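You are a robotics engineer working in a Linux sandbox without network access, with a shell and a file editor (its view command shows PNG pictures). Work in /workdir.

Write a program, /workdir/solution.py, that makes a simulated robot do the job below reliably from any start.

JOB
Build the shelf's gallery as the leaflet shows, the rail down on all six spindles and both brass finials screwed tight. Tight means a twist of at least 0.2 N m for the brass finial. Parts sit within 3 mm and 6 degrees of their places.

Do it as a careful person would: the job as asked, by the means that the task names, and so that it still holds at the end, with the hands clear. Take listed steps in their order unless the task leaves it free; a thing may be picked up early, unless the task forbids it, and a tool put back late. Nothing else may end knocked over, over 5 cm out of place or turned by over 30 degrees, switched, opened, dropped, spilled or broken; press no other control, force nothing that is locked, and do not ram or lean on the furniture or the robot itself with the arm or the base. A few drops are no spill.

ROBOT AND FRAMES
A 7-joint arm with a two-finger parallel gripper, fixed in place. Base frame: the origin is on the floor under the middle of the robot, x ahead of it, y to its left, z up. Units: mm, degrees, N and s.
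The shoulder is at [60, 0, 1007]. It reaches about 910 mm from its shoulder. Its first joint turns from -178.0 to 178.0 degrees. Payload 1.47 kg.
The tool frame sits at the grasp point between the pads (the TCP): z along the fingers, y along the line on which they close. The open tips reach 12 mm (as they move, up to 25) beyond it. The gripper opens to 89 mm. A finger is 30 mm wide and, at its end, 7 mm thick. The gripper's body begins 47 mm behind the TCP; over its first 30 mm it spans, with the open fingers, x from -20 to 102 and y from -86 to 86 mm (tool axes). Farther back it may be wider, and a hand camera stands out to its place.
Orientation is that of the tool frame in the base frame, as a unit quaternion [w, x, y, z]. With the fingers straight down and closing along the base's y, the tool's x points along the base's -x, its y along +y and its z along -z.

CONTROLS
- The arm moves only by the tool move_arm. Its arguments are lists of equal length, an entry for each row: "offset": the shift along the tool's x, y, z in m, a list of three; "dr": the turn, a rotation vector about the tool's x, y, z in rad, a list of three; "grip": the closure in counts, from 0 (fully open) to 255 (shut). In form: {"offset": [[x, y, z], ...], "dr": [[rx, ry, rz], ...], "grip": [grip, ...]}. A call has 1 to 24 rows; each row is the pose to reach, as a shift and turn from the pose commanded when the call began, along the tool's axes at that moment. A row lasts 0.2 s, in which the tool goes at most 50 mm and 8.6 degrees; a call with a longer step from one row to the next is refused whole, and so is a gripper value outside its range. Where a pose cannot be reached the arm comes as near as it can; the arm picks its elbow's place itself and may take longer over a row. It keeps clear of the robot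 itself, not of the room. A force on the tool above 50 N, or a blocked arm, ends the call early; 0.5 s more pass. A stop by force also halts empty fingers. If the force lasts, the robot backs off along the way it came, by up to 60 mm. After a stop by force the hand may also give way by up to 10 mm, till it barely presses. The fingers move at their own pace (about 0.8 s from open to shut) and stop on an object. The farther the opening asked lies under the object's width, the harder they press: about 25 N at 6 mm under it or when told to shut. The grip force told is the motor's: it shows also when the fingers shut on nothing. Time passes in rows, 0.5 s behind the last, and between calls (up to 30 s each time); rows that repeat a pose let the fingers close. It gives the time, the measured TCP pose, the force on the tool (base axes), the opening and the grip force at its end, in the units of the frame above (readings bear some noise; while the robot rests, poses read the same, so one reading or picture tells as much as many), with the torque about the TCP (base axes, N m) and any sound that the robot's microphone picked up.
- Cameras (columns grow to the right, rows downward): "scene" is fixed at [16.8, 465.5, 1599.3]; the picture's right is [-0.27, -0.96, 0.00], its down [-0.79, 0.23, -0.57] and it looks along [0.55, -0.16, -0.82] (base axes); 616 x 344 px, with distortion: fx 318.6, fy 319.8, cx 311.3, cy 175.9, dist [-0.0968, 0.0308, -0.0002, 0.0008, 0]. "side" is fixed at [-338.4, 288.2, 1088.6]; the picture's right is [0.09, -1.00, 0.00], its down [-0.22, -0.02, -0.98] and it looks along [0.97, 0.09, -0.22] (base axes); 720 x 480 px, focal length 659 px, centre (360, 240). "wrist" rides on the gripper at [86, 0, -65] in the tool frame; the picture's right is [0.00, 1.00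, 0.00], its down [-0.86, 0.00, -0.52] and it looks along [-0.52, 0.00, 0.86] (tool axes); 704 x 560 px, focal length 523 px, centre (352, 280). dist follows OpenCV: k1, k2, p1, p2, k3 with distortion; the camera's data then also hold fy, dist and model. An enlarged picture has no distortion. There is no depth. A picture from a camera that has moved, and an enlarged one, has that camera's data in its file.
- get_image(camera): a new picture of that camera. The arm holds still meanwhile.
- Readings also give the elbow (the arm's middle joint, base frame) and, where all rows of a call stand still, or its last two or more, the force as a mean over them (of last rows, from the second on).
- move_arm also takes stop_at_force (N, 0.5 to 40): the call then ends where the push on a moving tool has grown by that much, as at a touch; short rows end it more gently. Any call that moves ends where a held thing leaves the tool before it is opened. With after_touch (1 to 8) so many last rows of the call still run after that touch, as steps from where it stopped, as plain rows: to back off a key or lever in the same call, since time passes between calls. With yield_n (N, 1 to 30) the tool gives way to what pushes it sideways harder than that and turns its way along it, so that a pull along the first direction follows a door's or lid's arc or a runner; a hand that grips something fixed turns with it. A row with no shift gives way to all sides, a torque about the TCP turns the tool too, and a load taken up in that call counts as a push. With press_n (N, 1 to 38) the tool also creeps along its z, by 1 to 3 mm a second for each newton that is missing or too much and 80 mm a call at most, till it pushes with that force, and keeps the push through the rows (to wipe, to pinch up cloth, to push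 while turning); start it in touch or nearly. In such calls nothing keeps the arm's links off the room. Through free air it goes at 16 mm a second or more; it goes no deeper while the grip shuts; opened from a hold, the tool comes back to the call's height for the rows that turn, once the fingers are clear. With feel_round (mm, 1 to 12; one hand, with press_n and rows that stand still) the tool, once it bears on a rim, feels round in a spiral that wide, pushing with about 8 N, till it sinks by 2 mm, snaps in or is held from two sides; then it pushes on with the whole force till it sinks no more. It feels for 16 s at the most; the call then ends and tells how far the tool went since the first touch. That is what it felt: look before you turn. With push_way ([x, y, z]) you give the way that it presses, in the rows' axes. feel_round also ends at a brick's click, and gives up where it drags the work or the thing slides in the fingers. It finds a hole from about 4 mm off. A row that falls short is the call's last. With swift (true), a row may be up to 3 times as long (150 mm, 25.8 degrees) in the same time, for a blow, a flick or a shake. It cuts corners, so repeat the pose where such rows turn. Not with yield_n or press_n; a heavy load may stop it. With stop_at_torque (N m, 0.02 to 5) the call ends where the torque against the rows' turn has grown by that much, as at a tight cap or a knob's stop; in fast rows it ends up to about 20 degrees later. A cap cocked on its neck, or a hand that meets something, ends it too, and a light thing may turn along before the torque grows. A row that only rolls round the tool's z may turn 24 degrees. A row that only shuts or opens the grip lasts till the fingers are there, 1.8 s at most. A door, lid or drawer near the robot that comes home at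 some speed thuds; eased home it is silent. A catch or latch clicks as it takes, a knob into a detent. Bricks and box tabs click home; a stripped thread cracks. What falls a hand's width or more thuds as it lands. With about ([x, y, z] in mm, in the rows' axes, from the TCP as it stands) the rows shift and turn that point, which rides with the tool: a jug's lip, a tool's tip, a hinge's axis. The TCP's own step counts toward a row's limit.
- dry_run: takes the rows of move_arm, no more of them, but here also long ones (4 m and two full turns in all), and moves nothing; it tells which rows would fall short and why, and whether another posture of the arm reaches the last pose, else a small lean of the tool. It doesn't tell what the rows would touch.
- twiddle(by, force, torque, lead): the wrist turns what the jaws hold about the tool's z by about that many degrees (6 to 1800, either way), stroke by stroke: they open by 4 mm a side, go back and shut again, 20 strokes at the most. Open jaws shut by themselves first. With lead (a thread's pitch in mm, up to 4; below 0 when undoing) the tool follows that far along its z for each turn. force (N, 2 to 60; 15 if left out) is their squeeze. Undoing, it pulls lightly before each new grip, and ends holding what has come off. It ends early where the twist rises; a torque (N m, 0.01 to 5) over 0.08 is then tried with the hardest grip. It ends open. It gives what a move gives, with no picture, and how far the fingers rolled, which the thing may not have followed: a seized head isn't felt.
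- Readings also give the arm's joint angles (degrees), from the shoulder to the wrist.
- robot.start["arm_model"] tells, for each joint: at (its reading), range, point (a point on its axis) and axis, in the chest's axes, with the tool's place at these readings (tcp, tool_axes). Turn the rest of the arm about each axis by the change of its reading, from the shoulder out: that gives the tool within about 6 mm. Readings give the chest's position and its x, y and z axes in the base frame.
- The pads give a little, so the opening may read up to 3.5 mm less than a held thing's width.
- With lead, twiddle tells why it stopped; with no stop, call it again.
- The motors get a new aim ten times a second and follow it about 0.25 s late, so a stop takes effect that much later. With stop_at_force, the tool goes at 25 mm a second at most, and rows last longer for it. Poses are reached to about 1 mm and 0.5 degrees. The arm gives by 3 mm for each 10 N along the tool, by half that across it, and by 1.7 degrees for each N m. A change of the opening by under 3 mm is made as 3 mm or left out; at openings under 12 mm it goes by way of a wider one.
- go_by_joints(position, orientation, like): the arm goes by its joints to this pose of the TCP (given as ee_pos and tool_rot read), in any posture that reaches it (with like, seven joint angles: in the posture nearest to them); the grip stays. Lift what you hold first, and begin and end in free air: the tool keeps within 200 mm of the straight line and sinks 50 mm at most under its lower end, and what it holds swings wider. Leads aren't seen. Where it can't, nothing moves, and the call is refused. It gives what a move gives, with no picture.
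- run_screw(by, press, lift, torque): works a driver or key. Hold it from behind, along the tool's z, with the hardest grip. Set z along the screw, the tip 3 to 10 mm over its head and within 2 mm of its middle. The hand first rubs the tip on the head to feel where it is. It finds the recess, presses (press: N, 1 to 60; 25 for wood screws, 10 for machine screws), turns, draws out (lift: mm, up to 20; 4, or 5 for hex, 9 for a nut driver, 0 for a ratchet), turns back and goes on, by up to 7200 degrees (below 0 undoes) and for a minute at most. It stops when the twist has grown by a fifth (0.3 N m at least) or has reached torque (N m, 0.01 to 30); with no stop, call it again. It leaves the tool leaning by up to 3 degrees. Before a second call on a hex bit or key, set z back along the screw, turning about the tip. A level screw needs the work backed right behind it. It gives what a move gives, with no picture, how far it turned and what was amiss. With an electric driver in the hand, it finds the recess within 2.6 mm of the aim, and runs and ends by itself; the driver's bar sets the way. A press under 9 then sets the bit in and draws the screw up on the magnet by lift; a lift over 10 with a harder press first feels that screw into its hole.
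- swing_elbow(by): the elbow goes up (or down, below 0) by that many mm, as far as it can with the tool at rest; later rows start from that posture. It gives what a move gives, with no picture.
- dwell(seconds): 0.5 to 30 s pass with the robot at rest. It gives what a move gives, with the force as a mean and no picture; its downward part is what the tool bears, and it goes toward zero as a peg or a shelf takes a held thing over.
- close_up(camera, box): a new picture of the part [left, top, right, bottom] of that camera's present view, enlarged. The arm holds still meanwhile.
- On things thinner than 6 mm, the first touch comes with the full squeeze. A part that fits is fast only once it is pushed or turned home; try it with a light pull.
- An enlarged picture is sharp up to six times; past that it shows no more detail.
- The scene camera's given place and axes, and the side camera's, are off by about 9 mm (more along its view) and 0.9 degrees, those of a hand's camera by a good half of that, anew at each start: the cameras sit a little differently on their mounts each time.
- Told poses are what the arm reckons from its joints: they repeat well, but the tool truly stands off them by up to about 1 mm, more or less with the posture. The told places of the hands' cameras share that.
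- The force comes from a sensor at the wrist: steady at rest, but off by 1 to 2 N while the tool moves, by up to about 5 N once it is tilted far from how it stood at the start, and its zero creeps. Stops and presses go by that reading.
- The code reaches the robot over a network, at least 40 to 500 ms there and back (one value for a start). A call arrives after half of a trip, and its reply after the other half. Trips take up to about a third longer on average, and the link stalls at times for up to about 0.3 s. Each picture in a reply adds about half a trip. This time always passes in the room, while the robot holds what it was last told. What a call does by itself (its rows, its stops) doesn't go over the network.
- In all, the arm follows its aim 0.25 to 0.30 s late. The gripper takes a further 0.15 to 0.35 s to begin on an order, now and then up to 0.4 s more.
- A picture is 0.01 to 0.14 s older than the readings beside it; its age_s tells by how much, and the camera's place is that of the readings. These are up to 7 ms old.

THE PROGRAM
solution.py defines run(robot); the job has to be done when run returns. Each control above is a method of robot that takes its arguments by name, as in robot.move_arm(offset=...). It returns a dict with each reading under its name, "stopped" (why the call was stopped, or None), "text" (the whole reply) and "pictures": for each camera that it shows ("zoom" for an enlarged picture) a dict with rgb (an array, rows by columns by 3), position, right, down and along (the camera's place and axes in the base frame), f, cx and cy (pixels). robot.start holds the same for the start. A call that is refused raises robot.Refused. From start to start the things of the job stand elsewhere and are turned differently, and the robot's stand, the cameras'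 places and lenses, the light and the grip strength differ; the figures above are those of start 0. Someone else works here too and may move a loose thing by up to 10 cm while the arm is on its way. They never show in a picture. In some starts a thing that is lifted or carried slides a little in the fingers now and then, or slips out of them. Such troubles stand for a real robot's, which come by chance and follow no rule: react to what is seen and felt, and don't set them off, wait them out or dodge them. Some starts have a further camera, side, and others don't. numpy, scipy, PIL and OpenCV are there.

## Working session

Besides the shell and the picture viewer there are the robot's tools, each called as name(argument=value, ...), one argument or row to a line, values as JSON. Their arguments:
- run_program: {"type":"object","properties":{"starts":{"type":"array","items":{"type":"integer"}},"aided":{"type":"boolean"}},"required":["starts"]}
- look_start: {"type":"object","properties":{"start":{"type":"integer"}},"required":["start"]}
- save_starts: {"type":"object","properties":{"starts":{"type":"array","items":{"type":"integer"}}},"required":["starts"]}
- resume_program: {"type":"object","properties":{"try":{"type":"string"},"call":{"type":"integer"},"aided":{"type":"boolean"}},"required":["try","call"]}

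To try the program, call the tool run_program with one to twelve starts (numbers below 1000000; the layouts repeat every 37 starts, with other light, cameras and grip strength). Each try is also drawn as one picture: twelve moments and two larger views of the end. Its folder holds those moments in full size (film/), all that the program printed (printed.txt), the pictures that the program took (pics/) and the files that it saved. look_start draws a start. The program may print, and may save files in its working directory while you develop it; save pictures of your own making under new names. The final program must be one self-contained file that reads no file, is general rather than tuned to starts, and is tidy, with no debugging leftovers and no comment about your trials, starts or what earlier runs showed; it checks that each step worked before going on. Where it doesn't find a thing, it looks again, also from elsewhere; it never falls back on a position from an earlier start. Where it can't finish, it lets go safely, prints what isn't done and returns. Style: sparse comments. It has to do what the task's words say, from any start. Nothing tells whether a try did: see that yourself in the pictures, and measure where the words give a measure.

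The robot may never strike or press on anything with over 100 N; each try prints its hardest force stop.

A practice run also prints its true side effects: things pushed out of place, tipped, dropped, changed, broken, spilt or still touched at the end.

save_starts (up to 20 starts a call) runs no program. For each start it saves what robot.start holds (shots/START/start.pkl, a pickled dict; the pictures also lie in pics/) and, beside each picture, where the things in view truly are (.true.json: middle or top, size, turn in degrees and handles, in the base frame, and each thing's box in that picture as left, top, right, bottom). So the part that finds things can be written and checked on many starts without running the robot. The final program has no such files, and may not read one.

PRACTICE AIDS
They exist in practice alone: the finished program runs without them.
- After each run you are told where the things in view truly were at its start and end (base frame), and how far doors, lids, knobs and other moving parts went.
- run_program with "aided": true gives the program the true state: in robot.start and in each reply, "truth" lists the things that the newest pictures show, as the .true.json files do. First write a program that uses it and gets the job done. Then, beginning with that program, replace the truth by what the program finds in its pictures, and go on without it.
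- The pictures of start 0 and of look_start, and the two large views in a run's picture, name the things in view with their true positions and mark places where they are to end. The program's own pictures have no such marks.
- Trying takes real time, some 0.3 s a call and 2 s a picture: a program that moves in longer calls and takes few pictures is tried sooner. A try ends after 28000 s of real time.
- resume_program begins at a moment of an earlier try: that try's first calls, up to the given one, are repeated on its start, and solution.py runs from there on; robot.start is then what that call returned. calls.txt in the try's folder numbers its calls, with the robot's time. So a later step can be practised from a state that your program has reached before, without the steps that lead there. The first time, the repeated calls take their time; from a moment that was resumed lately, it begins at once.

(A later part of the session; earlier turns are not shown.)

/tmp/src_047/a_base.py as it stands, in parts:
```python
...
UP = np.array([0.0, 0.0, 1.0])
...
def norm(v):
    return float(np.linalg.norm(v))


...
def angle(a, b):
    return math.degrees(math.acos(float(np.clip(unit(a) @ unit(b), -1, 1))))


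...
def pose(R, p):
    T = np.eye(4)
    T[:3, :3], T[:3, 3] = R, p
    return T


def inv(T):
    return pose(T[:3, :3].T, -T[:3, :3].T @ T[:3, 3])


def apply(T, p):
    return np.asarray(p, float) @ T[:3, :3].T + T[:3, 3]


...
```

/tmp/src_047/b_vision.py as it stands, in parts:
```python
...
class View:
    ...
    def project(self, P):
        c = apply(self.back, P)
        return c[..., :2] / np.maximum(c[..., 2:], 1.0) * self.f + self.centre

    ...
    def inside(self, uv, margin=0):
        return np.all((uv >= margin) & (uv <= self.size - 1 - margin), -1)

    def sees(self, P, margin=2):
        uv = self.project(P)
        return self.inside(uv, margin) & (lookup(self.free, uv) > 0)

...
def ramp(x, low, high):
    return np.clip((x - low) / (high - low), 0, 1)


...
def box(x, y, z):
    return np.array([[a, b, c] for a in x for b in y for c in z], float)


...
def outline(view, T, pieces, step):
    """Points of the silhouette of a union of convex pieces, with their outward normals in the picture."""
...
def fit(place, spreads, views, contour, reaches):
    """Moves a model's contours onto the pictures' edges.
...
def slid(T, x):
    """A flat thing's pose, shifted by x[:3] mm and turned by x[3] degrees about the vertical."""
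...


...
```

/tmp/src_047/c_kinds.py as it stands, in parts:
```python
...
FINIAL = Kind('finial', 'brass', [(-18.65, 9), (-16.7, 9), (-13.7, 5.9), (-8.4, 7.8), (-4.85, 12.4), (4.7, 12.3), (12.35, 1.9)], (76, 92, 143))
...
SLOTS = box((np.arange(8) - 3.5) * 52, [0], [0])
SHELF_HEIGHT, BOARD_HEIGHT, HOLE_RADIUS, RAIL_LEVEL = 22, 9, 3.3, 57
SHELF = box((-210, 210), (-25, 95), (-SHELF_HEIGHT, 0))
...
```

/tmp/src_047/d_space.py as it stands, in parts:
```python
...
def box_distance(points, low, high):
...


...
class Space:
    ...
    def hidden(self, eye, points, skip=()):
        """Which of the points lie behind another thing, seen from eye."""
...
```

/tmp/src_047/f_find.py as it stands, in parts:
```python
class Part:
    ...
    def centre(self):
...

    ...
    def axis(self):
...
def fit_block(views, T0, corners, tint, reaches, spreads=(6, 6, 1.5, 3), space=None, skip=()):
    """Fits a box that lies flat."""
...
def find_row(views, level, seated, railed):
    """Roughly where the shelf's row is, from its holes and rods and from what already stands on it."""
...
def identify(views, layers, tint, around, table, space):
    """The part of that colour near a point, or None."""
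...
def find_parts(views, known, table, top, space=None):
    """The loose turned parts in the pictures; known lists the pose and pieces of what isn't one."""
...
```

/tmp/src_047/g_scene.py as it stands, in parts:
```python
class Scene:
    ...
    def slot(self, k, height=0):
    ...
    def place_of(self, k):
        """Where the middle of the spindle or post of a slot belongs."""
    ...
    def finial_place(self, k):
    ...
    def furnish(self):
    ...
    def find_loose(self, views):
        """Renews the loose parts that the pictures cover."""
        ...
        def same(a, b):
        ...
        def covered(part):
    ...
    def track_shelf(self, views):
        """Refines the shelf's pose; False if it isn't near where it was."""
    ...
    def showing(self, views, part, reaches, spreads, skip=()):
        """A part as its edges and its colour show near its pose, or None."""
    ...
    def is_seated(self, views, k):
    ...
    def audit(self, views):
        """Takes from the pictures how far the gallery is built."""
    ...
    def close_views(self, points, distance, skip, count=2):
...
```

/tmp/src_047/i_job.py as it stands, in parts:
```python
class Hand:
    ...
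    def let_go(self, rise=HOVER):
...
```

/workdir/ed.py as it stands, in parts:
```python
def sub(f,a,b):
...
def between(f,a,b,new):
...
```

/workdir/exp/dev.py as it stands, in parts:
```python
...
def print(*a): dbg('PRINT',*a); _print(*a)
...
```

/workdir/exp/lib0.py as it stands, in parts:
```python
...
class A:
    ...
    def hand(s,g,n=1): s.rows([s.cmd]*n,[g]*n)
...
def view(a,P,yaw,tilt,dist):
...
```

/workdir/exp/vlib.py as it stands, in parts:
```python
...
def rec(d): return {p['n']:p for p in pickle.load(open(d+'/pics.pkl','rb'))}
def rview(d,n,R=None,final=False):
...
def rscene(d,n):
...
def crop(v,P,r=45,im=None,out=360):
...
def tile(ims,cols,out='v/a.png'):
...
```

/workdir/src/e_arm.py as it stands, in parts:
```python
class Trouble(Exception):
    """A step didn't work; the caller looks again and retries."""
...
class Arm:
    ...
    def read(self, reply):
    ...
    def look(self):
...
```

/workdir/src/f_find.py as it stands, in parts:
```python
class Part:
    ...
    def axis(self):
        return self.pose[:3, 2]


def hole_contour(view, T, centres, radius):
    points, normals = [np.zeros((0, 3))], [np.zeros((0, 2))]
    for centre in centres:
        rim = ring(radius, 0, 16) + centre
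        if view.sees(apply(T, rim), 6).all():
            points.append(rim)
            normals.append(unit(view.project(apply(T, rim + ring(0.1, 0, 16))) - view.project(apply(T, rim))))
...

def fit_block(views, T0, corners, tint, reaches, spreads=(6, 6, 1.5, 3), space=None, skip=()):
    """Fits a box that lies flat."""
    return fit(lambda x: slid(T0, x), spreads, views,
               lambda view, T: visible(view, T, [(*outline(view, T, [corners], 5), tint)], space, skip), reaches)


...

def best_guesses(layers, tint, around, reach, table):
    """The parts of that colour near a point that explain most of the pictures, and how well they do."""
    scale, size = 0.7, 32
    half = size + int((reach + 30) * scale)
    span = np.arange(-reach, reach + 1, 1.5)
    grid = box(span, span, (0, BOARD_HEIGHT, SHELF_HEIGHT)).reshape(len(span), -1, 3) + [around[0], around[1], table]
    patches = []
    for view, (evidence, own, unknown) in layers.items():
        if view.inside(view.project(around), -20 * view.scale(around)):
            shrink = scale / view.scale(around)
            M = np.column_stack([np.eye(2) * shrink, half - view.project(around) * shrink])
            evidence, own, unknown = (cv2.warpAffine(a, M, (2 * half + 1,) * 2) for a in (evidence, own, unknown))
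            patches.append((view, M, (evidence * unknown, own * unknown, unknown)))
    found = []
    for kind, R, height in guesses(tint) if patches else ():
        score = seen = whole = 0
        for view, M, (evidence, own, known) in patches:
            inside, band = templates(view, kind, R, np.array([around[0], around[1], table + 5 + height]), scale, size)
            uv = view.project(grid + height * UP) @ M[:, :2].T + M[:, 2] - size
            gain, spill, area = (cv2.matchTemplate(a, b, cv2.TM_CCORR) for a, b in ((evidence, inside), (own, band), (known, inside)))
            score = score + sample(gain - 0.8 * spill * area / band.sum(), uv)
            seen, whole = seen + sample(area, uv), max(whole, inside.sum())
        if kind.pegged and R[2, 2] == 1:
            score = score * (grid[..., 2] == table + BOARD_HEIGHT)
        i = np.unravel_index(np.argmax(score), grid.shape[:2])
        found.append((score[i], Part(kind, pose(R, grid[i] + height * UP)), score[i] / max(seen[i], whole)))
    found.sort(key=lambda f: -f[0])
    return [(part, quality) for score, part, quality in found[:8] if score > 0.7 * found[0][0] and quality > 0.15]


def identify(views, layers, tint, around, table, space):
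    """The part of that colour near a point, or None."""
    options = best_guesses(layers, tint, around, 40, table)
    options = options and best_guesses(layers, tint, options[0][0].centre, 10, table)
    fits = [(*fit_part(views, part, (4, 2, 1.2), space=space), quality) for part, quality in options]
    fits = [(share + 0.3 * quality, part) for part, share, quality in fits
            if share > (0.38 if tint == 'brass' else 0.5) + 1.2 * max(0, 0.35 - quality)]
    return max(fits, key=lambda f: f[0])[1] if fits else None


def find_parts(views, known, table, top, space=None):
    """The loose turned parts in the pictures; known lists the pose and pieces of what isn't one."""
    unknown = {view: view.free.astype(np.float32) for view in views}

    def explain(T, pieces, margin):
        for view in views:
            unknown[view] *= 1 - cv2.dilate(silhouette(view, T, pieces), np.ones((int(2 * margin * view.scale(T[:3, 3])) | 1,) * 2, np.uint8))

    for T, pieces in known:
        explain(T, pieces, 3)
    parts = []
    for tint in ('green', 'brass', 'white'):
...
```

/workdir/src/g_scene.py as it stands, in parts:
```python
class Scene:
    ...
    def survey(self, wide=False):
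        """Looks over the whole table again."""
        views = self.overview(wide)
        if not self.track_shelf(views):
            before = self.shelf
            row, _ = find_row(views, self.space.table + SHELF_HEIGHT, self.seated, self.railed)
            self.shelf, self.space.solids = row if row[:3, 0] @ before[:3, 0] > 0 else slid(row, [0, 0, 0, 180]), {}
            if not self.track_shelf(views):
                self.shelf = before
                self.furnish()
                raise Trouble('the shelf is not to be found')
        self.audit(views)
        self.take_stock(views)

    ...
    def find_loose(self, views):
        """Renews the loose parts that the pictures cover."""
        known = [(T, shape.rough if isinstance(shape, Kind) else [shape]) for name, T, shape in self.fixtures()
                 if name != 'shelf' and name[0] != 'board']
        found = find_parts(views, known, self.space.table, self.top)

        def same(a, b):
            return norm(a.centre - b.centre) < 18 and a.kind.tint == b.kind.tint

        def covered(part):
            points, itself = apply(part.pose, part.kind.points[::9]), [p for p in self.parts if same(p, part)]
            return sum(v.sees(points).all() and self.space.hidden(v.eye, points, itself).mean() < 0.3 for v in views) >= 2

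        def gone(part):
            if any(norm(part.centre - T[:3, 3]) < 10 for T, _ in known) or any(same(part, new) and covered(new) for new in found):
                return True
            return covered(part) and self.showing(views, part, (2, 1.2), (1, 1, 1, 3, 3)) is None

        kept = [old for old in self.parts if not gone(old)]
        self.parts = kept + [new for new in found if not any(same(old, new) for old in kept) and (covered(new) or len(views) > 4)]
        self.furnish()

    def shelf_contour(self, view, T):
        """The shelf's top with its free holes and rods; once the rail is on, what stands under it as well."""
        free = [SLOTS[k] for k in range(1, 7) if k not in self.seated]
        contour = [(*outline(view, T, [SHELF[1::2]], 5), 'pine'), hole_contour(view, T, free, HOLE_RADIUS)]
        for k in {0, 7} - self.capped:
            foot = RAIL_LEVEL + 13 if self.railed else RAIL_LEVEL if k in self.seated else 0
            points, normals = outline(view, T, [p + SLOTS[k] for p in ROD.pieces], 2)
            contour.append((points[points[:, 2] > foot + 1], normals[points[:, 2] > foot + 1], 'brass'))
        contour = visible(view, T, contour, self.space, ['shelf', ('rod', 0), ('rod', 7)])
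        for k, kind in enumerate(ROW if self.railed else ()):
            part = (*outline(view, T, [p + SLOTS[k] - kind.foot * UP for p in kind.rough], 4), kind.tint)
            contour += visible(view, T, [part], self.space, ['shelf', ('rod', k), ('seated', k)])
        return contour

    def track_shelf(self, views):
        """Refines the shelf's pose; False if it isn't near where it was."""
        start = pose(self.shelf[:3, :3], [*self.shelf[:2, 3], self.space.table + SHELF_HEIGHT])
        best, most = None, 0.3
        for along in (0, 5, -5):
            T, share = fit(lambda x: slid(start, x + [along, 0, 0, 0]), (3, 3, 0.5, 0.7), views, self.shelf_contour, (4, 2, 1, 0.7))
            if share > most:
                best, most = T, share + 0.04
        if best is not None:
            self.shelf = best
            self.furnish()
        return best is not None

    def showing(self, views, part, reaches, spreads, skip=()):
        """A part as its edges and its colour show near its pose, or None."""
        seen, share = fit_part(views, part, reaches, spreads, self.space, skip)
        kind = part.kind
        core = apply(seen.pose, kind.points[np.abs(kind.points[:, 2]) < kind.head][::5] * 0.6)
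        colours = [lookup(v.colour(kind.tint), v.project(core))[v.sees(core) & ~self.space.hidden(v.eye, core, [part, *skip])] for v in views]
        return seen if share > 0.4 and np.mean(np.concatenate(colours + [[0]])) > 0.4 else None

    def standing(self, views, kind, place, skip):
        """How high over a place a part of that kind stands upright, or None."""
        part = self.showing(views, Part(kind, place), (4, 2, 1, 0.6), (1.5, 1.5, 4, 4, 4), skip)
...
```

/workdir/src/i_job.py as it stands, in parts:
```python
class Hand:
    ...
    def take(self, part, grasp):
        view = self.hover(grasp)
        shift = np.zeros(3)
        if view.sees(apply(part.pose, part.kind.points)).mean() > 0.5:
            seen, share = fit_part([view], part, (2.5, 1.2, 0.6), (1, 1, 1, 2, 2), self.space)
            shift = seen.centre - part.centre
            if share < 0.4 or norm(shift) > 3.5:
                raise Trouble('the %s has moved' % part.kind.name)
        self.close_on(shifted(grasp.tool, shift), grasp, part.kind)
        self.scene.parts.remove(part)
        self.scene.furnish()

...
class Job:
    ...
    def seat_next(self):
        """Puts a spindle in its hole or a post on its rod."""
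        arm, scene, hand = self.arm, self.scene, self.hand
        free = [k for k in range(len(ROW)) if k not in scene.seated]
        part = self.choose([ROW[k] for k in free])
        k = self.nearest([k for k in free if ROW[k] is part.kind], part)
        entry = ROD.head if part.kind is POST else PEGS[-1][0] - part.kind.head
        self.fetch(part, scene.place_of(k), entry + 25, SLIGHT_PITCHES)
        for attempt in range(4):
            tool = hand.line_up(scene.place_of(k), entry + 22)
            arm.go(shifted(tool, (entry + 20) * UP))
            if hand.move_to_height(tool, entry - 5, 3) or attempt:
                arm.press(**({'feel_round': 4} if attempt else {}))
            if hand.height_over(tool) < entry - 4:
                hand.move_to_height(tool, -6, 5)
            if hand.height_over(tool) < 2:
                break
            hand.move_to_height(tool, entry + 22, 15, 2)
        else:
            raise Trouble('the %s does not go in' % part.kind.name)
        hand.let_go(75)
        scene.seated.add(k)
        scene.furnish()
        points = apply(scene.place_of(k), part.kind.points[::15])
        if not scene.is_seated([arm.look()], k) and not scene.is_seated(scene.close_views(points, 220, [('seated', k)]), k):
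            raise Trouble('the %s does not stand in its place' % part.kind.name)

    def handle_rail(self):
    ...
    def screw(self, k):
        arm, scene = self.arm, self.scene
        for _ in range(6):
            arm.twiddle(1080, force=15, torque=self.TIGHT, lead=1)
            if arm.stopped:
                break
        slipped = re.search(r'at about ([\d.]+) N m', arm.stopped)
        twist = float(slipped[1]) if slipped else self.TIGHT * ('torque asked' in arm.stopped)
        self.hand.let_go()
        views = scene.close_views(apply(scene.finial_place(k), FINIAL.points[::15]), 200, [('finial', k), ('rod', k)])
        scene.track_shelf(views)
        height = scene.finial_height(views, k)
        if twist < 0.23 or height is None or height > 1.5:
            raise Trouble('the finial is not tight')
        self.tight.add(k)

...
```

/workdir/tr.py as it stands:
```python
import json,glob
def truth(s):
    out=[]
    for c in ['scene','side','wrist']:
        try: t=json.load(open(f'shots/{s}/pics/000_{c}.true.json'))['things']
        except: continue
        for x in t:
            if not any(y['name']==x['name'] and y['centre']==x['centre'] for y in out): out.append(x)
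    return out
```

```bash
cd /workdir && cat ed.py && sed -n 150,282p src/b_vision.py && cat > /tmp/a.py <<'E'
exec(open('exp/vlib.py').read())
for d,ns,P in (('runs/047_start76',(342,346),(626,276,758)),('runs/047_start70',(395,397),(451,288,780))):
    R=rec(d); vs=[rview(d,n,R) for n in ns]; sc=rscene(d,ns[0])
    print([ (x['name'],x['centre']) for x in R[ns[0]]['truth'] if 'finial' in x['name']])
    old=fit_part
    def fp(views,part,*a,**k):
        r=old(views,part,*a,**k); print('   ',part.kind.name,part.centre.round(0),round(angle(part.axis,UP)),'->',r[0].centre.round(1),round(angle(r[0].axis,UP)),round(r[1],2)); return r
    fit_part=fp
    ob=best_guesses
    def bg(*a):
        r=ob(*a); print('guess',a[1],a[3],[(round(angle(p.axis,UP)),round(float(q),2)) for p,q in r]); return r
    best_guesses=bg
    sc.find_loose(vs); print([(p.kind.name,p.centre.round(1),round(angle(p.axis,UP))) for p in sc.parts])
    fit_part=old; best_guesses=ob
E
python3 /tmp/a.py
```

```text
def sub(f,a,b):
    p='/workdir/src/'+f+'.py' if '/' not in f else f; s=open(p).read()
    assert s.count(a)==1,(f,s.count(a),a[:60]); open(p,'w').write(s.replace(a,b))
def between(f,a,b,new):
    p='/workdir/src/'+f+'.py'; s=open(p).read(); i=s.index(a); j=s.index(b,i); open(p,'w').write(s[:i]+new+s[j:])
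    if len(pieces) > 1:
        mask = paint(view.rgb.shape[:2], shapes)
        keep &= (lookup(mask, uv + 1.8 * normals) == 0) & (lookup(mask, uv + 3.5 * normals) == 0)
    return points[keep], normals[keep]


# Weights on log R, G, B that rise from the surroundings into a thing of that colour.
TINTS = {'green': (-3.0, 3.6, -0.6), 'brass': (0.6, 0.6, -1.2), 'white': (-1.2, 0.0, 1.7), 'dark': (-0.6, -0.3, 0.0),
         'grey': (-3.0, 4.5, -1.2), 'pine': (0.3, 1.2, -1.2)}


def find_edges(view, uv, normals, tint, reach):
    """For each point, the offset along its normal to the best edge, and that edge's strength; with no tint any edge counts."""
    t = np.arange(-math.ceil(reach) - 3, math.ceil(reach) + 4, 1.0)
    line = uv[:, None] + t[None, :, None] * normals[:, None]
    side = normals[:, None, ::-1] * [1.0, -1.0]
    logs = sum(sample(view.logs, line + k * side) for k in (-1, 0, 1)) / 3
    drop = (logs[:, :-4] + 2 * logs[:, 1:-3] - 2 * logs[:, 3:-1] - logs[:, 4:]) / 3
    signed = drop @ TINTS[tint] if tint else 0.4 * np.linalg.norm(drop, axis=2)
    strength = np.maximum(signed, 0) + 0.15 * np.linalg.norm(drop, axis=2) * (signed > -0.02)
    strength[:, 1:-1] *= (strength[:, 1:-1] >= strength[:, :-2]) & (strength[:, 1:-1] >= strength[:, 2:])
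    t, strength = t[3:-3], strength[:, 1:-1]
    best = np.argmax(np.sqrt(strength) * np.exp(-0.25 * (t / reach) ** 2), 1)
    # The lens blurs in linear light, so that is where the edge is halfway.
    offset, span = t[best], np.arange(-3, 3.1, 0.5)
    for _ in range(2):
        line = uv[:, None] + (offset[:, None] + span)[..., None] * normals[:, None]
        light = sum(sample(view.rgb, line + k * side).astype(float) ** 2.2 for k in (-1, 0, 1))
        inner, outer = light[:, :2].mean(1), light[:, -2:].mean(1)
        way = (inner - outer) / (inner + outer + 1) ** 2
        share = np.einsum('ijk,ik->ij', light - outer[:, None], way) / (np.sum((inner - outer) * way, 1)[:, None] + 1e-12)
        offset = offset + np.clip(np.clip(share[:, 1:-1], -0.1, 1.1).sum(1) * 0.5 - 2.75, -1, 1)
    return offset, strength[np.arange(len(uv)), best]


def fit(place, spreads, views, contour, reaches):
    """Moves a model's contours onto the pictures' edges.

    place(x) is the model's pose and spreads the range expected of x; contour(view, T) lists
    (points, normals, tint); reaches are the search ranges in mm. Returns the pose and the
    share of the contour that lies on an edge.
    """
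    x = np.zeros(len(spreads))
    prior = np.diag(1 / np.square(np.array(spreads, float)))
    for reach in list(reaches) + [None]:
        T = place(x)
        nearby = [T] + [place(x + d) for d in np.eye(len(x)) * 1e-3]
        misses, slopes, weights, hits = [], [], [], []
        for view in views:
            for points, normals, tint in contour(view, T):
                if len(points) < 3:
                    continue
                uv = np.array([view.project(apply(M, points)) for M in nearby])
                scale = view.scale(apply(T, points.mean(0)))
                pixels = max((reach or reaches[-1]) * scale, 2.0)
                offset, strength = find_edges(view, uv[0], normals, tint, pixels)
                spread = max(0.3 * pixels, 0.6)
                misses.append(offset / spread)
                slopes.append(np.sum((uv[1:] - uv[0]) * normals, 2).T / 1e-3 / spread)
                weights.append(0.3 * ramp(strength, 0.02, 0.1))
                hits.append((np.abs(offset) < max(1.0, 0.35 * scale)) & (strength > 0.03))
        if not hits:
            return T, 0.0
        if reach is None:
            return T, np.concatenate(hits).sum() / max(sum(map(len, hits)), 12)
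        r, J, weight = np.concatenate(misses), np.vstack(slopes), np.concatenate(weights)
        move = np.zeros(len(x))
        for soft in (4.0, 3.0, 2.0, 1.6, 1.6):
            w = weight / (1 + ((J @ move - r) / soft) ** 2) ** 2
            move = np.linalg.solve(J.T @ (J * w[:, None]) + prior, J.T @ (w * r) - prior @ x)
        x += move


def nudged(T, x):
    """T shifted by x[:3] mm and turned by x[3:] degrees about its own axes."""
    return T @ pose(from_rotvec(np.radians(np.append(x[3:], np.zeros(6 - len(x))))), x[:3])


def slid(T, x):
    """A flat thing's pose, shifted by x[:3] mm and turned by x[3] degrees about the vertical."""
    return T @ pose(turn(UP, x[3]), x[:3])


class Plan:
    """The pictures laid out on a level grid, for finding flat shapes."""
    CELL = 2.5

    def __init__(self, views, level):
        feet = np.array([v.on_level(v.centre, level) for v in views])
        self.middle = (feet.min(0) + feet.max(0)) / 2
        self.n = int((np.linalg.norm(feet - self.middle, axis=1).max() + 330) / self.CELL)
        span = np.arange(-self.n, self.n + 1) * self.CELL
        self.grid = np.stack(np.meshgrid(span, span, [0]), -1)[:, :, 0] + flat(self.middle)
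        self.views = views

    def layer(self, image_of, level):
        """The mean of what the pictures show at that level; 0 where none sees it."""
        total, count = np.zeros((2,) + self.grid.shape[:2], np.float32)
        for view in self.views:
            uv = view.project(self.grid + level * UP)
            seen = sample(view.free, uv) * view.inside(uv, 2)
            total += seen * sample(image_of(view), uv)
            count += seen
        return total / np.maximum(count, 1)

    def cover(self, T, piece):
        return paint(self.grid.shape[:2], [(apply(T, piece) - self.middle)[:, :2] / self.CELL + self.n])

    def match(self, terms, level, headings):
        """The best pose for a pattern and its score; each term is a layer, a weight and a rectangle (x, x, y, y)."""
        size, pad = 2 * self.n + 1, 100
        best = (None, -math.inf)
        for deg in headings:
            M = cv2.getRotationMatrix2D((self.n, self.n), float(deg), 1) + [[0, 0, pad], [0, 0, pad]]
            sums, score = {}, 0
            for layer, weight, rectangle in terms:
                if id(layer) not in sums:
                    sums[id(layer)] = cv2.integral(cv2.warpAffine(layer, M, (size + 2 * pad,) * 2), sdepth=cv2.CV_32F)
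                x0, x1, y0, y1 = (int(math.floor(v / self.CELL + 1)) + pad for v in rectangle)
                S = sums[id(layer)]
                strip = S[y1:y1 + size] - S[y0:y0 + size]
                score = score + (strip[:, x1:x1 + size] - strip[:, x0:x0 + size]) * (weight / (x1 - x0) / (y1 - y0))
            _, top, _, (i, j) = cv2.minMaxLoc(score)
            if top > best[1]:
                R = turn(UP, deg)
                best = (pose(R, flat(self.middle) + R @ [i - self.n, j - self.n, 0] * self.CELL + level * UP), top)
        return best


def surround(layer, weight, x, y, width):
    """Pattern terms for the four strips round a rectangle."""
    return [(layer, weight / 4, r) for r in ((-x - width, -x, -y, y), (x, x + width, -y, y),
                                             (-x, x, -y - width, -y), (-x, x, y, y + width))]
[('brass finial', [248.0, 499.0, 847.0]), ('brass finial', [626.0, 276.0, 755.0])]
guess brass 40 [(143, 0.71), (0, 0.74), (143, 0.69), (143, 0.62), (76, 0.63), (76, 0.6), (76, 0.58), (143, 0.59)]
guess brass 10 [(143, 0.5), (143, 0.48), (0, 0.48), (143, 0.39), (76, 0.39), (76, 0.38), (76, 0.38), (76, 0.37)]
    finial [626. 274. 760.] 143 -> [625.7 276.3 758.6] 141 0.39
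    finial [626. 274. 760.] 143 -> [626.3 275.6 759.7] 139 0.46
    finial [628. 265. 781.] 0 -> [629.1 264.1 779.4] 22 0.19
    finial [626. 273. 760.] 143 -> [625.9 275.7 759.9] 144 0.35
    finial [628. 267. 775.] 76 -> [627.9 267.3 774.2] 71 0.16
    finial [626. 268. 775.] 76 -> [626.5 267.5 774.7] 71 0.11
    finial [628. 267. 775.] 76 -> [627.  268.2 772.5] 76 0.16
    finial [626. 274. 762.] 76 -> [625.9 277.3 759. ] 74 0.27
[('finial', array([626.3, 275.6, 759.7]), 139)]
[('brass finial', [411.0, 450.0, 847.0]), ('brass finial', [451.0, 288.0, 755.0])]
guess brass 40 [(0, 0.64), (76, 0.62), (143, 0.66), (143, 0.62), (76, 0.6), (143, 0.57), (92, 0.56), (76, 0.53)]
guess brass 10 [(0, 0.61), (143, 0.63), (76, 0.58), (143, 0.6), (76, 0.56), (143, 0.54), (92, 0.52), (76, 0.53)]
    finial [452. 288. 758.] 0 -> [451.8 287.8 758. ] 2 0.66
    finial [454. 286. 751.] 143 -> [454.7 283.5 750.7] 133 0.32
    finial [449. 289. 753.] 76 -> [450.8 287.9 758.3] 70 0.32
    finial [455. 286. 751.] 143 -> [455.  283.8 751.1] 134 0.34
    finial [451. 291. 753.] 76 -> [451.5 288.3 759.1] 55 0.33
    finial [454. 286. 751.] 143 -> [454.2 284.6 751.4] 145 0.19
    finial [449. 289. 752.] 92 -> [449.8 288.2 757.9] 92 0.24
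    finial [454. 286. 753.] 76 -> [453.4 285.5 755.3] 85 0.23
guess white 40 [(90, 0.19), (90, 0.18), (90, 0.16)]
guess white 10 [(90, 0.24), (90, 0.2), (90, 0.17)]
    white spindle [312. 189. 748.] 90 -> [310.2 188.6 747.4] 92 0.28
    white spindle [312. 207. 757.] 90 -> [311.8 206.8 758.2] 84 0.24
    white spindle [315. 192. 748.] 90 -> [314.3 190.6 751. ] 98 0.23
guess white 40 []
guess white 40 []
guess white 40 []
    finial [451. 287. 759.] 166 -> [451.6 287.6 757.6] 167 0.54
[('white spindle', array([ 791.7, -261.2,  784.7]), 3), ('finial', array([450.9, 287.3, 758.9]), 166), ('white spindle', array([204. , 270.3, 788. ]), 2)]
```

```bash
cd /workdir && W=250 ./lg 047_start70 | sed -n '205,250p' | grep -v "^#\|^route" | cut -c1-330; cat > /tmp/a.py <<'E'
exec(open('exp/vlib.py').read())
d='runs/047_start70'; R=rec(d); ns=[n for n in sorted(R) if 308<n<330][:9]; print(ns)
vs=[rview(d,n,R) for n in ns]; sc=rscene(d,ns[0])
print([ (x['name'],x['centre']) for x in R[ns[0]]['truth'] if 'finial' in x['name']],[(p.kind.name,p.centre.round(1),round(angle(p.axis,UP))) for p in sc.parts])
old=fit_part
def fp(views,part,*a,**k):
    r=old(views,part,*a,**k)
    if part.kind is FINIAL: print('   ',part.kind.name,part.centre.round(0),round(angle(part.axis,UP)),'->',r[0].centre.round(1),round(angle(r[0].axis,UP)),round(r[1],2))
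    return r
fit_part=fp
ob=best_guesses
def bg(*a):
    r=ob(*a)
    if a[1]=='brass': print('guess',a[1],a[3],[(round(angle(p.axis,UP)),round(float(q),2)) for p,q in r])
    return r
best_guesses=bg
sc.find_loose(vs); print([(p.kind.name,p.centre.round(1),round(angle(p.axis,UP))) for p in sc.parts])
P=np.array([451,288,758.])
tile([crop(v,P,60,out=240) for v in vs if v.inside(v.project(P))]+[crop(rview(d,n,R),P,60,out=240) for n in (307,)],6)
E
python3 /tmp/a.py
```

```text
< track_shelf True share 0.64 d [ 5.11 -0.7   0.3 ] r [ 0.    0.   -0.03] [293, 295, 297] 4s
< audit None seated [0, 1, 2, 3, 4, 5, 6, 7] railed True capped set() 
> cap_next
< inspect finial@[451.7 287.7 758.3]/0 share 0.82 d [ 0.01  0.   -0.04] r [-0.38  0.56 -0.  ] [301, 303] 9s
< grasp (5.16 G(psi0 lean0 x0 z16 open38.8 w25))  
! cap_next the finial has moved
PRINT looking again: the finial has moved
> put_away
> survey
< track_shelf True share 0.75 d [ 5.01 -0.37  0.01] r [0.   0.   0.04] [310, 312, 314] 10s
< audit None seated [0, 1, 2, 3, 4, 5, 6, 7] railed True capped set() 
< take_stock None table 739.8 rail None boards 3 leaflet True parts white spindle@[ 791.7 -261.2  784.7]/3 finial@[450.9 287.3 758.9]/166 finial@[133.  461.9 752. ]/143 white spindle@[204.  270.3 788. ]/2 30s
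> cap_next
< inspect finial@[133.3 462.2 750.9]/144 share 0.75 d [-0.01  0.01  0.07] r [-0.68 -0.05 -0.  ] [328, 330] 13s
< grasp (inf None)  
> restage finial@[133.3 462.2 750.9]/144 0
< grasp (inf None)  
< grasp (83.84 G(psi-120 lean24 x-9 z20 open38.8 w25))  
hover fit share 0.92 d [ 0.12  0.45 -0.4 ] r [-0.15 -0.17  0.  ] [333]
> set_down list8 True
< measure_hold False share 0.85 d [0.09 0.37 0.49] r 0.3 v341 
< land -0.46  10s
< set_down finial@[174.6 558.8 752.4]/104  12s
< restage finial@[174.6 558.8 752.4]/104  21s
< inspect finial@[176.4 565.6 752.9]/78 share 0.78 d [-0.07  0.   -0.01] r [-0.24  0.25 -0.  ] [347, 349] 5s
< grasp (inf None)  
> restage finial@[176.4 565.6 752.9]/78 1
< grasp (81.68 G(psi-42 lean36 x-6 z18 open38.8 w25))  3s
hover fit share 0.88 d [ 0.62  0.21 -0.07] r [ 0.43 -1.94 -0.  ] [353]
[310, 312, 314, 316, 318, 320, 322, 324, 326]
[('brass finial', [134.0, 464.0, 754.0]), ('brass finial', [451.0, 288.0, 755.0])] [('white spindle', array([ 791.7, -261.2,  784.7]), 3), ('finial', array([133.4, 461.8, 750.1]), 142), ('finial', array([451.7, 287.7, 758.3]), 0)]
guess brass 40 [(0, 0.66), (143, 0.51), (143, 0.5), (143, 0.49), (92, 0.46), (143, 0.46), (92, 0.49), (76, 0.45)]
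guess brass 10 [(0, 0.64), (143, 0.5), (143, 0.48), (143, 0.47), (92, 0.45), (92, 0.48), (143, 0.45), (143, 0.45)]
    finial [453. 288. 758.] 0 -> [451.4 287.4 758.8] 2 0.64
    finial [453. 287. 760.] 143 -> [451.  286.9 759.2] 159 0.58
    finial [451. 287. 760.] 143 -> [450.9 286.7 758.3] 156 0.55
    finial [453. 287. 760.] 143 -> [451.4 287.1 758.3] 148 0.47
    finial [451. 290. 761.] 92 -> [451.  287.8 760.1] 97 0.34
    finial [453. 287. 761.] 92 -> [450.8 286.8 759.8] 89 0.38
    finial [451. 291. 751.] 143 -> [450.7 288.3 757.2] 162 0.52
    finial [451. 287. 760.] 143 -> [450.9 287.3 758.9] 166 0.72
guess brass 40 [(143, 0.53), (143, 0.52), (76, 0.47), (0, 0.51), (143, 0.47), (143, 0.47), (92, 0.45), (92, 0.46)]
guess brass 10 [(143, 0.55), (143, 0.54), (0, 0.53), (76, 0.48), (143, 0.49), (76, 0.47), (143, 0.47), (92, 0.47)]
    finial [134. 463. 751.] 143 -> [133.  461.9 752. ] 143 0.69
    finial [134. 463. 751.] 143 -> [133.1 462.  752.4] 143 0.68
    finial [136. 464. 758.] 0 -> [135.3 465.7 757.1] 18 0.34
    finial [133. 461. 753.] 76 -> [131.9 460.8 750.8] 87 0.44
    finial [134. 463. 751.] 143 -> [133.2 461.3 751.3] 150 0.46
    finial [134. 461. 753.] 76 -> [132.5 460.6 751.6] 82 0.4
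    finial [136. 463. 751.] 143 -> [133.2 462.  752.2] 144 0.63
    finial [134. 461. 752.] 92 -> [132.5 460.7 751. ] 86 0.44
guess brass 40 []
guess brass 40 []
[('white spindle', array([ 791.7, -261.2,  784.7]), 3), ('finial', array([450.9, 287.3, 758.9]), 166), ('finial', array([133. , 461.9, 752. ]), 143), ('white spindle', array([204. , 270.3, 788. ]), 2)]
```

View /workdir/v/a.png

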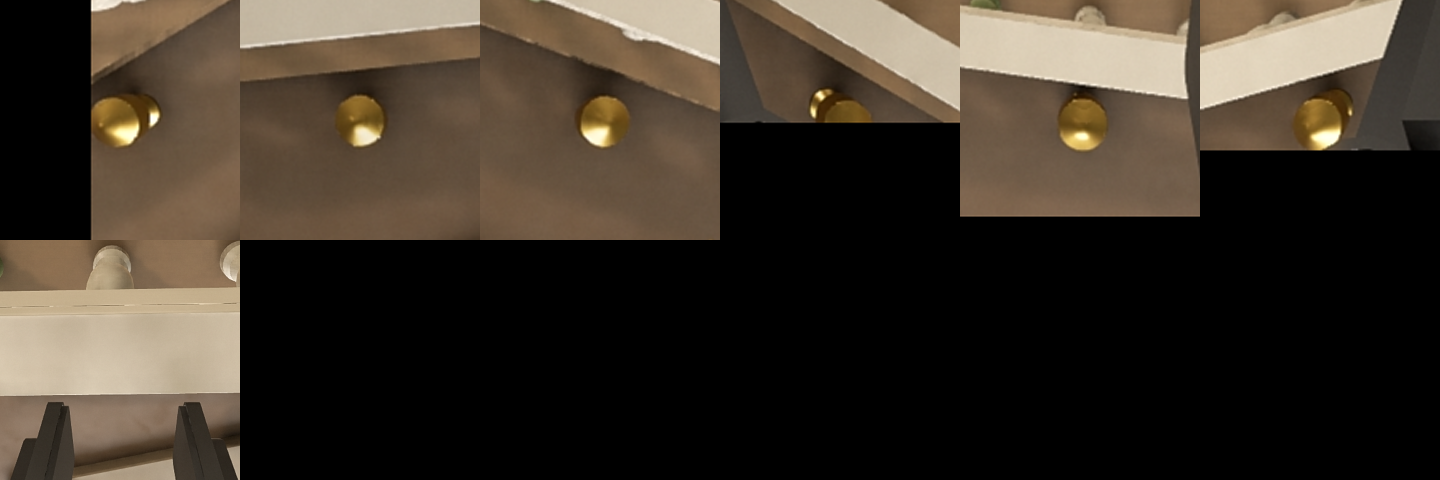

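```bash
cd /workdir && for d in runs/047_start70 runs/047_start76 runs/047_start88 runs/047_start85; do echo $d; grep -B1 "twiddle" $d/log.txt | grep -o "\(twiddle\|move_arm\).* p \[[^]]*\]" | sed 's/{.*}//' | tr '\n' '|' | cut -c1-700; echo; done; python3 - <<'E'
import re,glob,numpy as np
out=[]
for f in sorted(glob.glob('/workdir/runs/04[4-7]*/log.txt')):
    L=open(f).read().split('\n'); last=None; st=None
    for l in L:
        m=re.search(r'#\d+ (\w+) .* p \[([^]]*)\]',l)
        if m:
            p=np.array(m[2].split(),float)
            if m[1]=='twiddle':
                if st is None: st=last
            elif st is not None:
                out.append(round(float(np.linalg.norm((last-st)[:2])),1)); st=None
            last=p
print(sorted(out))
E
```

```text
runs/047_start70
twiddle   p [412.5 450.4 870.1]|twiddle   p [412.8 450.6 868.4]|twiddle   p [411.3 450.5 867.5]|twiddle   p [398.7 472.7 867.5]|twiddle   p [398.8 473.  867.4]|twiddle   p [582.  157.3 871.3]|twiddle   p [579.8 156.4 868.3]|twiddle   p [577.3 156.3 867.4]|twiddle   p [568.9 157.5 867.3]|twiddle   p [567.1 157.  867.8]|

runs/047_start76
twiddle   p [248.3 499.  869.8]|twiddle   p [248.6 499.6 867.5]|twiddle   p [248.4 499.3 867.4]|twiddle   p [511.3 246.6 870.9]|twiddle   p [510.9 246.7 868.2]|twiddle   p [511.3 246.7 867.4]|

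runs/047_start88
twiddle   p [672.9 213.2 867.9]|twiddle   p [672.  211.6 866.2]|twiddle   p [672.2 211.9 866.2]|twiddle   p [405.9 459.4 870.6]|twiddle   p [406.6 458.7 868.3]|twiddle   p [407.2 458.  867.5]|

runs/047_start85
twiddle   p [368.4 547.3 868.1]|twiddle   p [368.9 547.5 865.7]|twiddle   p [367.9 547.2 865.5]|twiddle   p [633.3 298.  870.4]|twiddle   p [632.7 296.3 868.4]|twiddle   p [631.2 295.6 867.7]|

[0.1, 0.3, 0.4, 0.6, 0.7, 0.7, 0.7, 0.9, 0.9, 0.9, 0.9, 1.0, 1.1, 1.1, 1.2, 1.2, 1.2, 1.2, 1.2, 1.3, 1.3, 1.4, 1.4, 1.4, 1.5, 1.5, 1.5, 1.6, 1.6, 1.6, 1.7, 1.7, 1.7, 1.8, 1.8, 1.8, 1.8, 1.9, 1.9, 1.9, 1.9, 2.1, 2.1, 2.2, 2.2, 2.2, 2.3, 2.4, 2.5, 2.5, 2.6, 2.6, 2.8, 2.8, 3.0, 3.0, 3.1, 3.2, 3.2, 3.3, 3.4, 3.5, 3.6, 3.8, 4.3, 4.6, 5.0, 5.5, 5.6, 6.4, 16.4]
```

```bash
cd /workdir && grep -n -A0 "twiddle" runs/047_start70/log.txt | cut -c1-420; echo; grep "twiddle" runs/047_start88/log.txt | cut -c1-420;  W=170 ./lg 047_start70 | sed -n '596,632p' | cut -c1-170 | grep -v "twiddle\|^route"
```

```text
292:    #386 twiddle  {'by': 1080, 'force': 15, 'torque': 0.3, 'lead': 1} p [412.5 450.4 870.1] F [0.2 0.4 0.9] w 36.4  mean force: [0.05, 0.34, 0.87] ft_torque: [-0.05, 0.01, -0.01] fingers rolled: 1060.0 strokes: 7
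293:    #387 twiddle  {'by': 1080, 'force': 15, 'torque': 0.3, 'lead': 1} p [412.8 450.6 868.4] F [0.2 0.5 0.8] w 37.4  mean force: [-0.05, 0.5, 0.85] ft_torque: [-0.06, 0.01, -0.02] fingers rolled: 900.0 strokes: 6
294:    #388 twiddle  {'by': 1080, 'force': 15, 'torque': 0.3, 'lead': 1} p [411.3 450.5 867.5] F [-0.2  0.9  1. ] w 37.4 the twist at the wrist rose to the torque asked for mean force: [-0.07, 0.89, 0.73] ft_torque: [-0.12, -0.05, -0.01] fingers rolled: 374.0 strokes: 7 stopped: the twist at the wrist rose to the torque asked for
--
597:    #873 twiddle  {'by': 1080, 'force': 15, 'torque': 0.3, 'lead': 1} p [398.7 472.7 867.5] F [-0.6  0.9  1. ] w 37.1  mean force: [-0.55, 1.1, 0.8] ft_torque: [-0.13, -0.12, -0.01] fingers rolled: 829.0 strokes: 7
598:    #874 twiddle  {'by': 1080, 'force': 15, 'torque': 0.3, 'lead': 1} p [398.8 473.  867.4] F [-0.8  1.4  1.1] w 37.1 the twist at the wrist rose to the torque asked for mean force: [-0.61, 1.17, 1.01] ft_torque: [-0.22, -0.15, 0.0] fingers rolled: 303.0 strokes: 7 stopped: the twist at the wrist rose to the torque asked for
--
620:    #898 twiddle  {'by': 1080, 'force': 15, 'torque': 0.3, 'lead': 1} p [582.  157.3 871.3] F [-0.6  0.8  1.2] w 37.4  mean force: [-0.49, 0.93, 0.46] ft_torque: [-0.13, -0.13, 0.0] fingers rolled: 1080.0 strokes: 7
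621:    #899 twiddle  {'by': 1080, 'force': 15, 'torque': 0.3, 'lead': 1} p [579.8 156.4 868.3] F [-0.4  1.3  0.9] w 37.4  mean force: [-0.63, 1.12, 0.98] ft_torque: [-0.22, -0.1, 0.0] fingers rolled: 910.0 strokes: 6
622:    #900 twiddle  {'by': 1080, 'force': 15, 'torque': 0.3, 'lead': 1} p [577.3 156.3 867.4] F [-0.4  1.   0.9] w 37.1  mean force: [-0.65, 0.85, 0.96] ft_torque: [-0.17, -0.1, -0.01] fingers rolled: 659.0 strokes: 7
623:    #901 twiddle  {'by': 1080, 'force': 15, 'torque': 0.3, 'lead': 1} p [568.9 157.5 867.3] F [-0.6  0.7  1. ] w 37.1  mean force: [-0.59, 0.85, 0.89] ft_torque: [-0.12, -0.12, -0.01] fingers rolled: 445.0 strokes: 7
624:    #902 twiddle  {'by': 1080, 'force': 15, 'torque': 0.3, 'lead': 1} p [567.1 157.  867.8] F [-0.6  1.2  1.2] w 37.4 the twist at the wrist rose to the torque asked for mean force: [-0.61, 0.84, 1.1] ft_torque: [-0.21, -0.12, -0.01] fingers rolled: 460.0 strokes: 6 stopped: the twist at the wrist rose to the torque asked for

    #307 twiddle  {'by': 1080, 'force': 15, 'torque': 0.3, 'lead': 1} p [672.9 213.2 867.9] F [-0.1 -0.7  0.4] w 37.2  mean force: [-0.08, -0.68, 0.36] ft_torque: [0.06, -0.01, 0.04] fingers rolled: 1070.0 strokes: 7
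    #308 twiddle  {'by': 1080, 'force': 15, 'torque': 0.3, 'lead': 1} p [672.  211.6 866.2] F [-0.2 -0.5  0.3] w 37.2  mean force: [-0.07, -0.82, -0.16] ft_torque: [0.04, -0.02, 0.02] fingers rolled: 900.0 strokes: 6
    #309 twiddle  {'by': 1080, 'force': 15, 'torque': 0.3, 'lead': 1} p [672.2 211.9 866.2] F [-0.3 -0.5  0.4] w 36.5 the twist at the wrist rose to the torque asked for mean force: [-0.23, -0.47, 0.38] ft_torque: [0.04, -0.04, 0.02] fingers rolled: 204.0 strokes: 5 stopped: the twist at the wrist rose to the torque asked for
    #354 twiddle  {'by': 1080, 'force': 15, 'torque': 0.3, 'lead': 1} p [405.9 459.4 870.6] F [ 0.3 -0.3  0.4] w 36.5  mean force: [0.23, -0.45, 0.46] ft_torque: [0.0, 0.07, 0.02] fingers rolled: 1060.0 strokes: 7
    #355 twiddle  {'by': 1080, 'force': 15, 'torque': 0.3, 'lead': 1} p [406.6 458.7 868.3] F [ 0.1 -0.1  0.4] w 37.7  mean force: [0.24, -0.28, 0.39] ft_torque: [-0.01, 0.06, 0.01] fingers rolled: 900.0 strokes: 6
    #356 twiddle  {'by': 1080, 'force': 15, 'torque': 0.3, 'lead': 1} p [407.2 458.  867.5] F [ 0.1 -0.3  0.5] w 37.2 the twist at the wrist rose to the torque asked for mean force: [0.02, -0.28, 0.5] ft_torque: [0.01, 0.05, 0.03] fingers rolled: 205.0 strokes: 5 stopped: the twist at the wrist rose to the torque asked for
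< measure_hold False share 0.86 d [0.35 0.46 0.26] r 1.7 v893 
< track_shelf True share 0.70 d [ 5.15  0.01 -0.3 ] r [ 0.   0.  -0.2] [893] 
#894 1  p [584.4 160.  896.7] F [-0.8  1.1  0.3] w 24.8 
#895 12 {'sf': 3} p [585.1 160.  873.8] F [-0.4  0.9  0.3] w 24.8 stopped in row 11: TOUCH
#896 10 {'press_n': 6, 'push_way': [0.026307122319092862, -0.01785033807047839, 0.9994945226143347], 'yield_n': 1} p [585.1 160.1 871.7] F [0.2 1.1 4.9] w 24.8
#897 19 {'sf': 2.5} p [583.4 159.  871.7] F [-2.1  0.7  0.7] w 24.8 stopped in row 5: TOUCH
> screw 7
#903 4  p [566.9 157.2 923.2] F [-0.7  0.9  1. ] w 37.4 
< track_shelf False share 0.13 d [ 0.61 -3.01  0.17] r [ 0.    0.   -0.25] [905, 907] 
standing finial None share 0.11 d [ 0.48 -2.14 -2.77] r [-1.27  0.33  0.  ] [905, 907]
! screw the finial is not tight
! cap_next the finial is not tight
PRINT looking again: the finial is not tight
> put_away
PRINT not done: finial 2 is not tight
END calls 908 pics 287 real 2756 cpu 466
```

```bash
cd /workdir && cp -r src /tmp/src_048pre && cat > /tmp/e.py <<'E'
from ed import *
# finding parts
sub('f_find','def best_guesses(layers, tint, around, reach, table):','def best_guesses(layers, tint, around, reach, shelf):')
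sub('f_find','''    scale, size = 0.7, 32
''','''    scale, size, table = 0.7, 32, shelf[2, 3] - SHELF_HEIGHT
''')
sub('f_find','''    grid = box(span, span, (0, BOARD_HEIGHT, SHELF_HEIGHT)).reshape(len(span), -1, 3) + [around[0], around[1], table]
''','''    grid = box(span, span, (0, BOARD_HEIGHT, SHELF_HEIGHT)).reshape(len(span), -1, 3) + [around[0], around[1], table]
    beyond = box_distance(apply(inv(shelf), grid)[..., :2], SHELF[0, :2], SHELF[-1, :2])
    borne = np.where(grid[..., 2] > table + BOARD_HEIGHT + 1, beyond < 10, beyond > -10)
''')
sub('f_find','''        if kind.pegged and R[2, 2] == 1:
            score = score * (grid[..., 2] == table + BOARD_HEIGHT)
''','''        score = score * (np.abs(grid[..., 2] - table - BOARD_HEIGHT) < 1 if kind.pegged and R[2, 2] == 1 else borne)
''')
sub('f_find','''    return [(part, quality) for score, part, quality in found[:8] if score > 0.7 * found[0][0] and quality > 0.15]
''','''    return [(part, quality) for i, (score, part, quality) in enumerate(found)
            if (i < 8 or part.axis[2] == 1) and score > 0.7 * found[0][0] and quality > 0.15]
''')
between('f_find','def identify(','def find_parts(','''def identify(views, layers, tint, around, shelf):
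    """The part of that colour near a point, or None."""
    options = best_guesses(layers, tint, around, 40, shelf)
    options = options and best_guesses(layers, tint, options[0][0].centre, 10, shelf)
    fits = [(*fit_part(views, part, (4, 2, 1.2)), quality) for part, quality in options]
    fits = [(share + 0.3 * quality - part.unrest, part) for part, share, quality in fits
            if share > (0.38 if tint == 'brass' else 0.5) + 1.2 * max(0, 0.35 - quality)]
    return max(fits, key=lambda f: f[0])[1] if fits else None


''')
sub('f_find','def find_parts(views, known, table, top, space=None):','def find_parts(views, known, shelf, top):')
sub('f_find','''    unknown = {view: view.free.astype(np.float32) for view in views}
''','''    unknown, table = {view: view.free.astype(np.float32) for view in views}, shelf[2, 3] - SHELF_HEIGHT
''')
sub('f_find','identify(views, layers, tint, around, table, space)','identify(views, layers, tint, around, shelf)')
sub('f_find','''        return self.pose[:3, 2]

''','''        return self.pose[:3, 2]

    @property
    def unrest(self):
        """From 0 to 0.2, how far its tilt is from those in which it rests by itself."""
        tilts = (0, *self.kind.tilts) + (180,) * self.kind.reversible
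        return 0.2 * ramp(np.abs(np.subtract(tilts, angle(self.axis, UP))).min(), 5, 20)

''')
sub('f_find','def fit_block(views, T0, corners, tint, reaches, spreads=(6, 6, 1.5, 3), space=None, skip=()):','def fit_block(views, T0, corners, tint, reaches, spreads=(6, 6, 1.5, 3)):')
sub('f_find',"[(*outline(view, T, [corners], 5), tint)], space, skip), reaches)","[(*outline(view, T, [corners], 5), tint)]), reaches)")
sub('g_scene','found = find_parts(views, known, self.space.table, self.top)','found = find_parts(views, known, self.shelf, self.top)')
between('g_scene','        def gone(part):','        kept = ','''        def merit(part, old):
            return fit_part(views, part, (1.2,), (1, 1, 1, 3, 3), self.space, [old])[1] - part.unrest

        def gone(part):
            if any(norm(part.centre - T[:3, 3]) < 10 for T, _ in known):
                return True
            if any(same(part, new) and (covered(new) or merit(new, part) > merit(part, part) + 0.1) for new in found):
                return True
            return covered(part) and self.showing(views, part, (2, 1.2), (1, 1, 1, 3, 3)) is None

''')
between('g_scene','        kept = ','    def shelf_contour','''        kept = [old for old in self.parts if not gone(old)]
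        self.parts = kept + [new for new in found if not any(same(old, new) for old in kept)
                             and (len(views) > 4 or any(same(old, new) for old in self.parts) or covered(new))]
        self.furnish()

''')
sub('g_scene','''        return seen if share > 0.4 and np.mean(np.concatenate(colours + [[0]])) > 0.4 else None
''','''        # In shade a colour fades, but a clear outline makes up for that.
        return seen if share > 0.4 and np.mean(np.concatenate(colours + [[0]])) > (0.1 if share > 0.55 else 0.4) else None
''')
# the shelf
between('g_scene','    def track_shelf(','    def showing(','''    def track_shelf(self, views):
        """Refines the shelf's pose and returns the share of its edges that show; 0 if it isn't near where it was."""
        start = pose(self.shelf[:3, :3], [*self.shelf[:2, 3], self.space.table + SHELF_HEIGHT])
        best, most, bar = None, 0, 0.3
        for along in (0, 5, -5, 12, -12, 19, -19):
            far = abs(along) > 5
            if far and most > 0.5:
                break
            T, share = fit(lambda x: slid(start, x + [along, 0, 0, 0]), (3, 3, 0.5, 0.7), views, self.shelf_contour, (4, 2, 1, 0.7))
            if share > bar + 0.12 * far:
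                best, most, bar = T, share, share + 0.04
        if most:
            self.shelf = best
            self.furnish()
        return most

    def dragged(self, k, P):
        """Takes in that an end of the shelf has been dragged till its rod is under P."""
        x, y, _ = apply(inv(self.slot(k)), P)
        self.shelf = slid(self.shelf, [x, y / 2, 0, math.degrees(y / 2 / SLOTS[k, 0])])
        self.furnish()

''')
between('g_scene','        if not self.track_shelf(views):\n            before','        self.audit(views)\n        self.take_stock','''        share = self.track_shelf(views)
        if share < 0.45:
            before = self.shelf
            row, _ = find_row(views, self.space.table + SHELF_HEIGHT, self.seated, self.railed)
            self.shelf = row if row[:3, 0] @ before[:3, 0] > 0 else slid(row, [0, 0, 0, 180])
            self.furnish()
            if self.track_shelf(views) <= share:
                self.shelf = before
                self.furnish()
                if not share:
                    raise Trouble('the shelf is not to be found')
''')
sub('i_job','''        self.hand.let_go()
        views = scene.close_views(apply(scene.finial_place(k)''','''        scene.dragged(k, arm.pose[:3, 3])
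        self.hand.let_go()
        views = scene.close_views(apply(scene.finial_place(k)''')
sub('i_job','''        if view.sees(apply(part.pose, part.kind.points)).mean() > 0.5:
''','''        points = apply(part.pose, part.kind.points[::3])
        if np.mean(view.sees(points) & ~self.space.hidden(view.eye, points, [part])) > 0.5:
''')
sub('i_job','''        points = apply(scene.place_of(k), part.kind.points[::15])
        if not scene.is_seated([arm.look()], k) and not scene.is_seated(scene.close_views(points, 220, [('seated', k)]), k):
            raise Trouble('the %s does not stand in its place' % part.kind.name)
''','''        if not scene.is_seated([arm.look()], k):
            views = scene.close_views(apply(scene.place_of(k), part.kind.points[::15]), 220, [('seated', k)])
            scene.track_shelf(views)
            if not scene.is_seated(views, k):
                raise Trouble('the %s does not stand in its place' % part.kind.name)
''')
E
PYTHONPATH=. python3 /tmp/e.py && grep -n "fit_block(" src/*.py | cut -c1-170
```

```text
src/f_find.py:44:def fit_block(views, T0, corners, tint, reaches, spreads=(6, 6, 1.5, 3)):
src/f_find.py:267:        T, share = fit_block(plan.views, T, corners, 'grey', (5, 2.5, 1.5), (6, 6, 1, 3))
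src/g_scene.py:108:        self.shelf = max((slid(row, [0, 0, 0, deg]) for deg in (0, 180)), key=lambda T: fit_block(close, T, SHELF, 'pine', (2, 1))[1])
```

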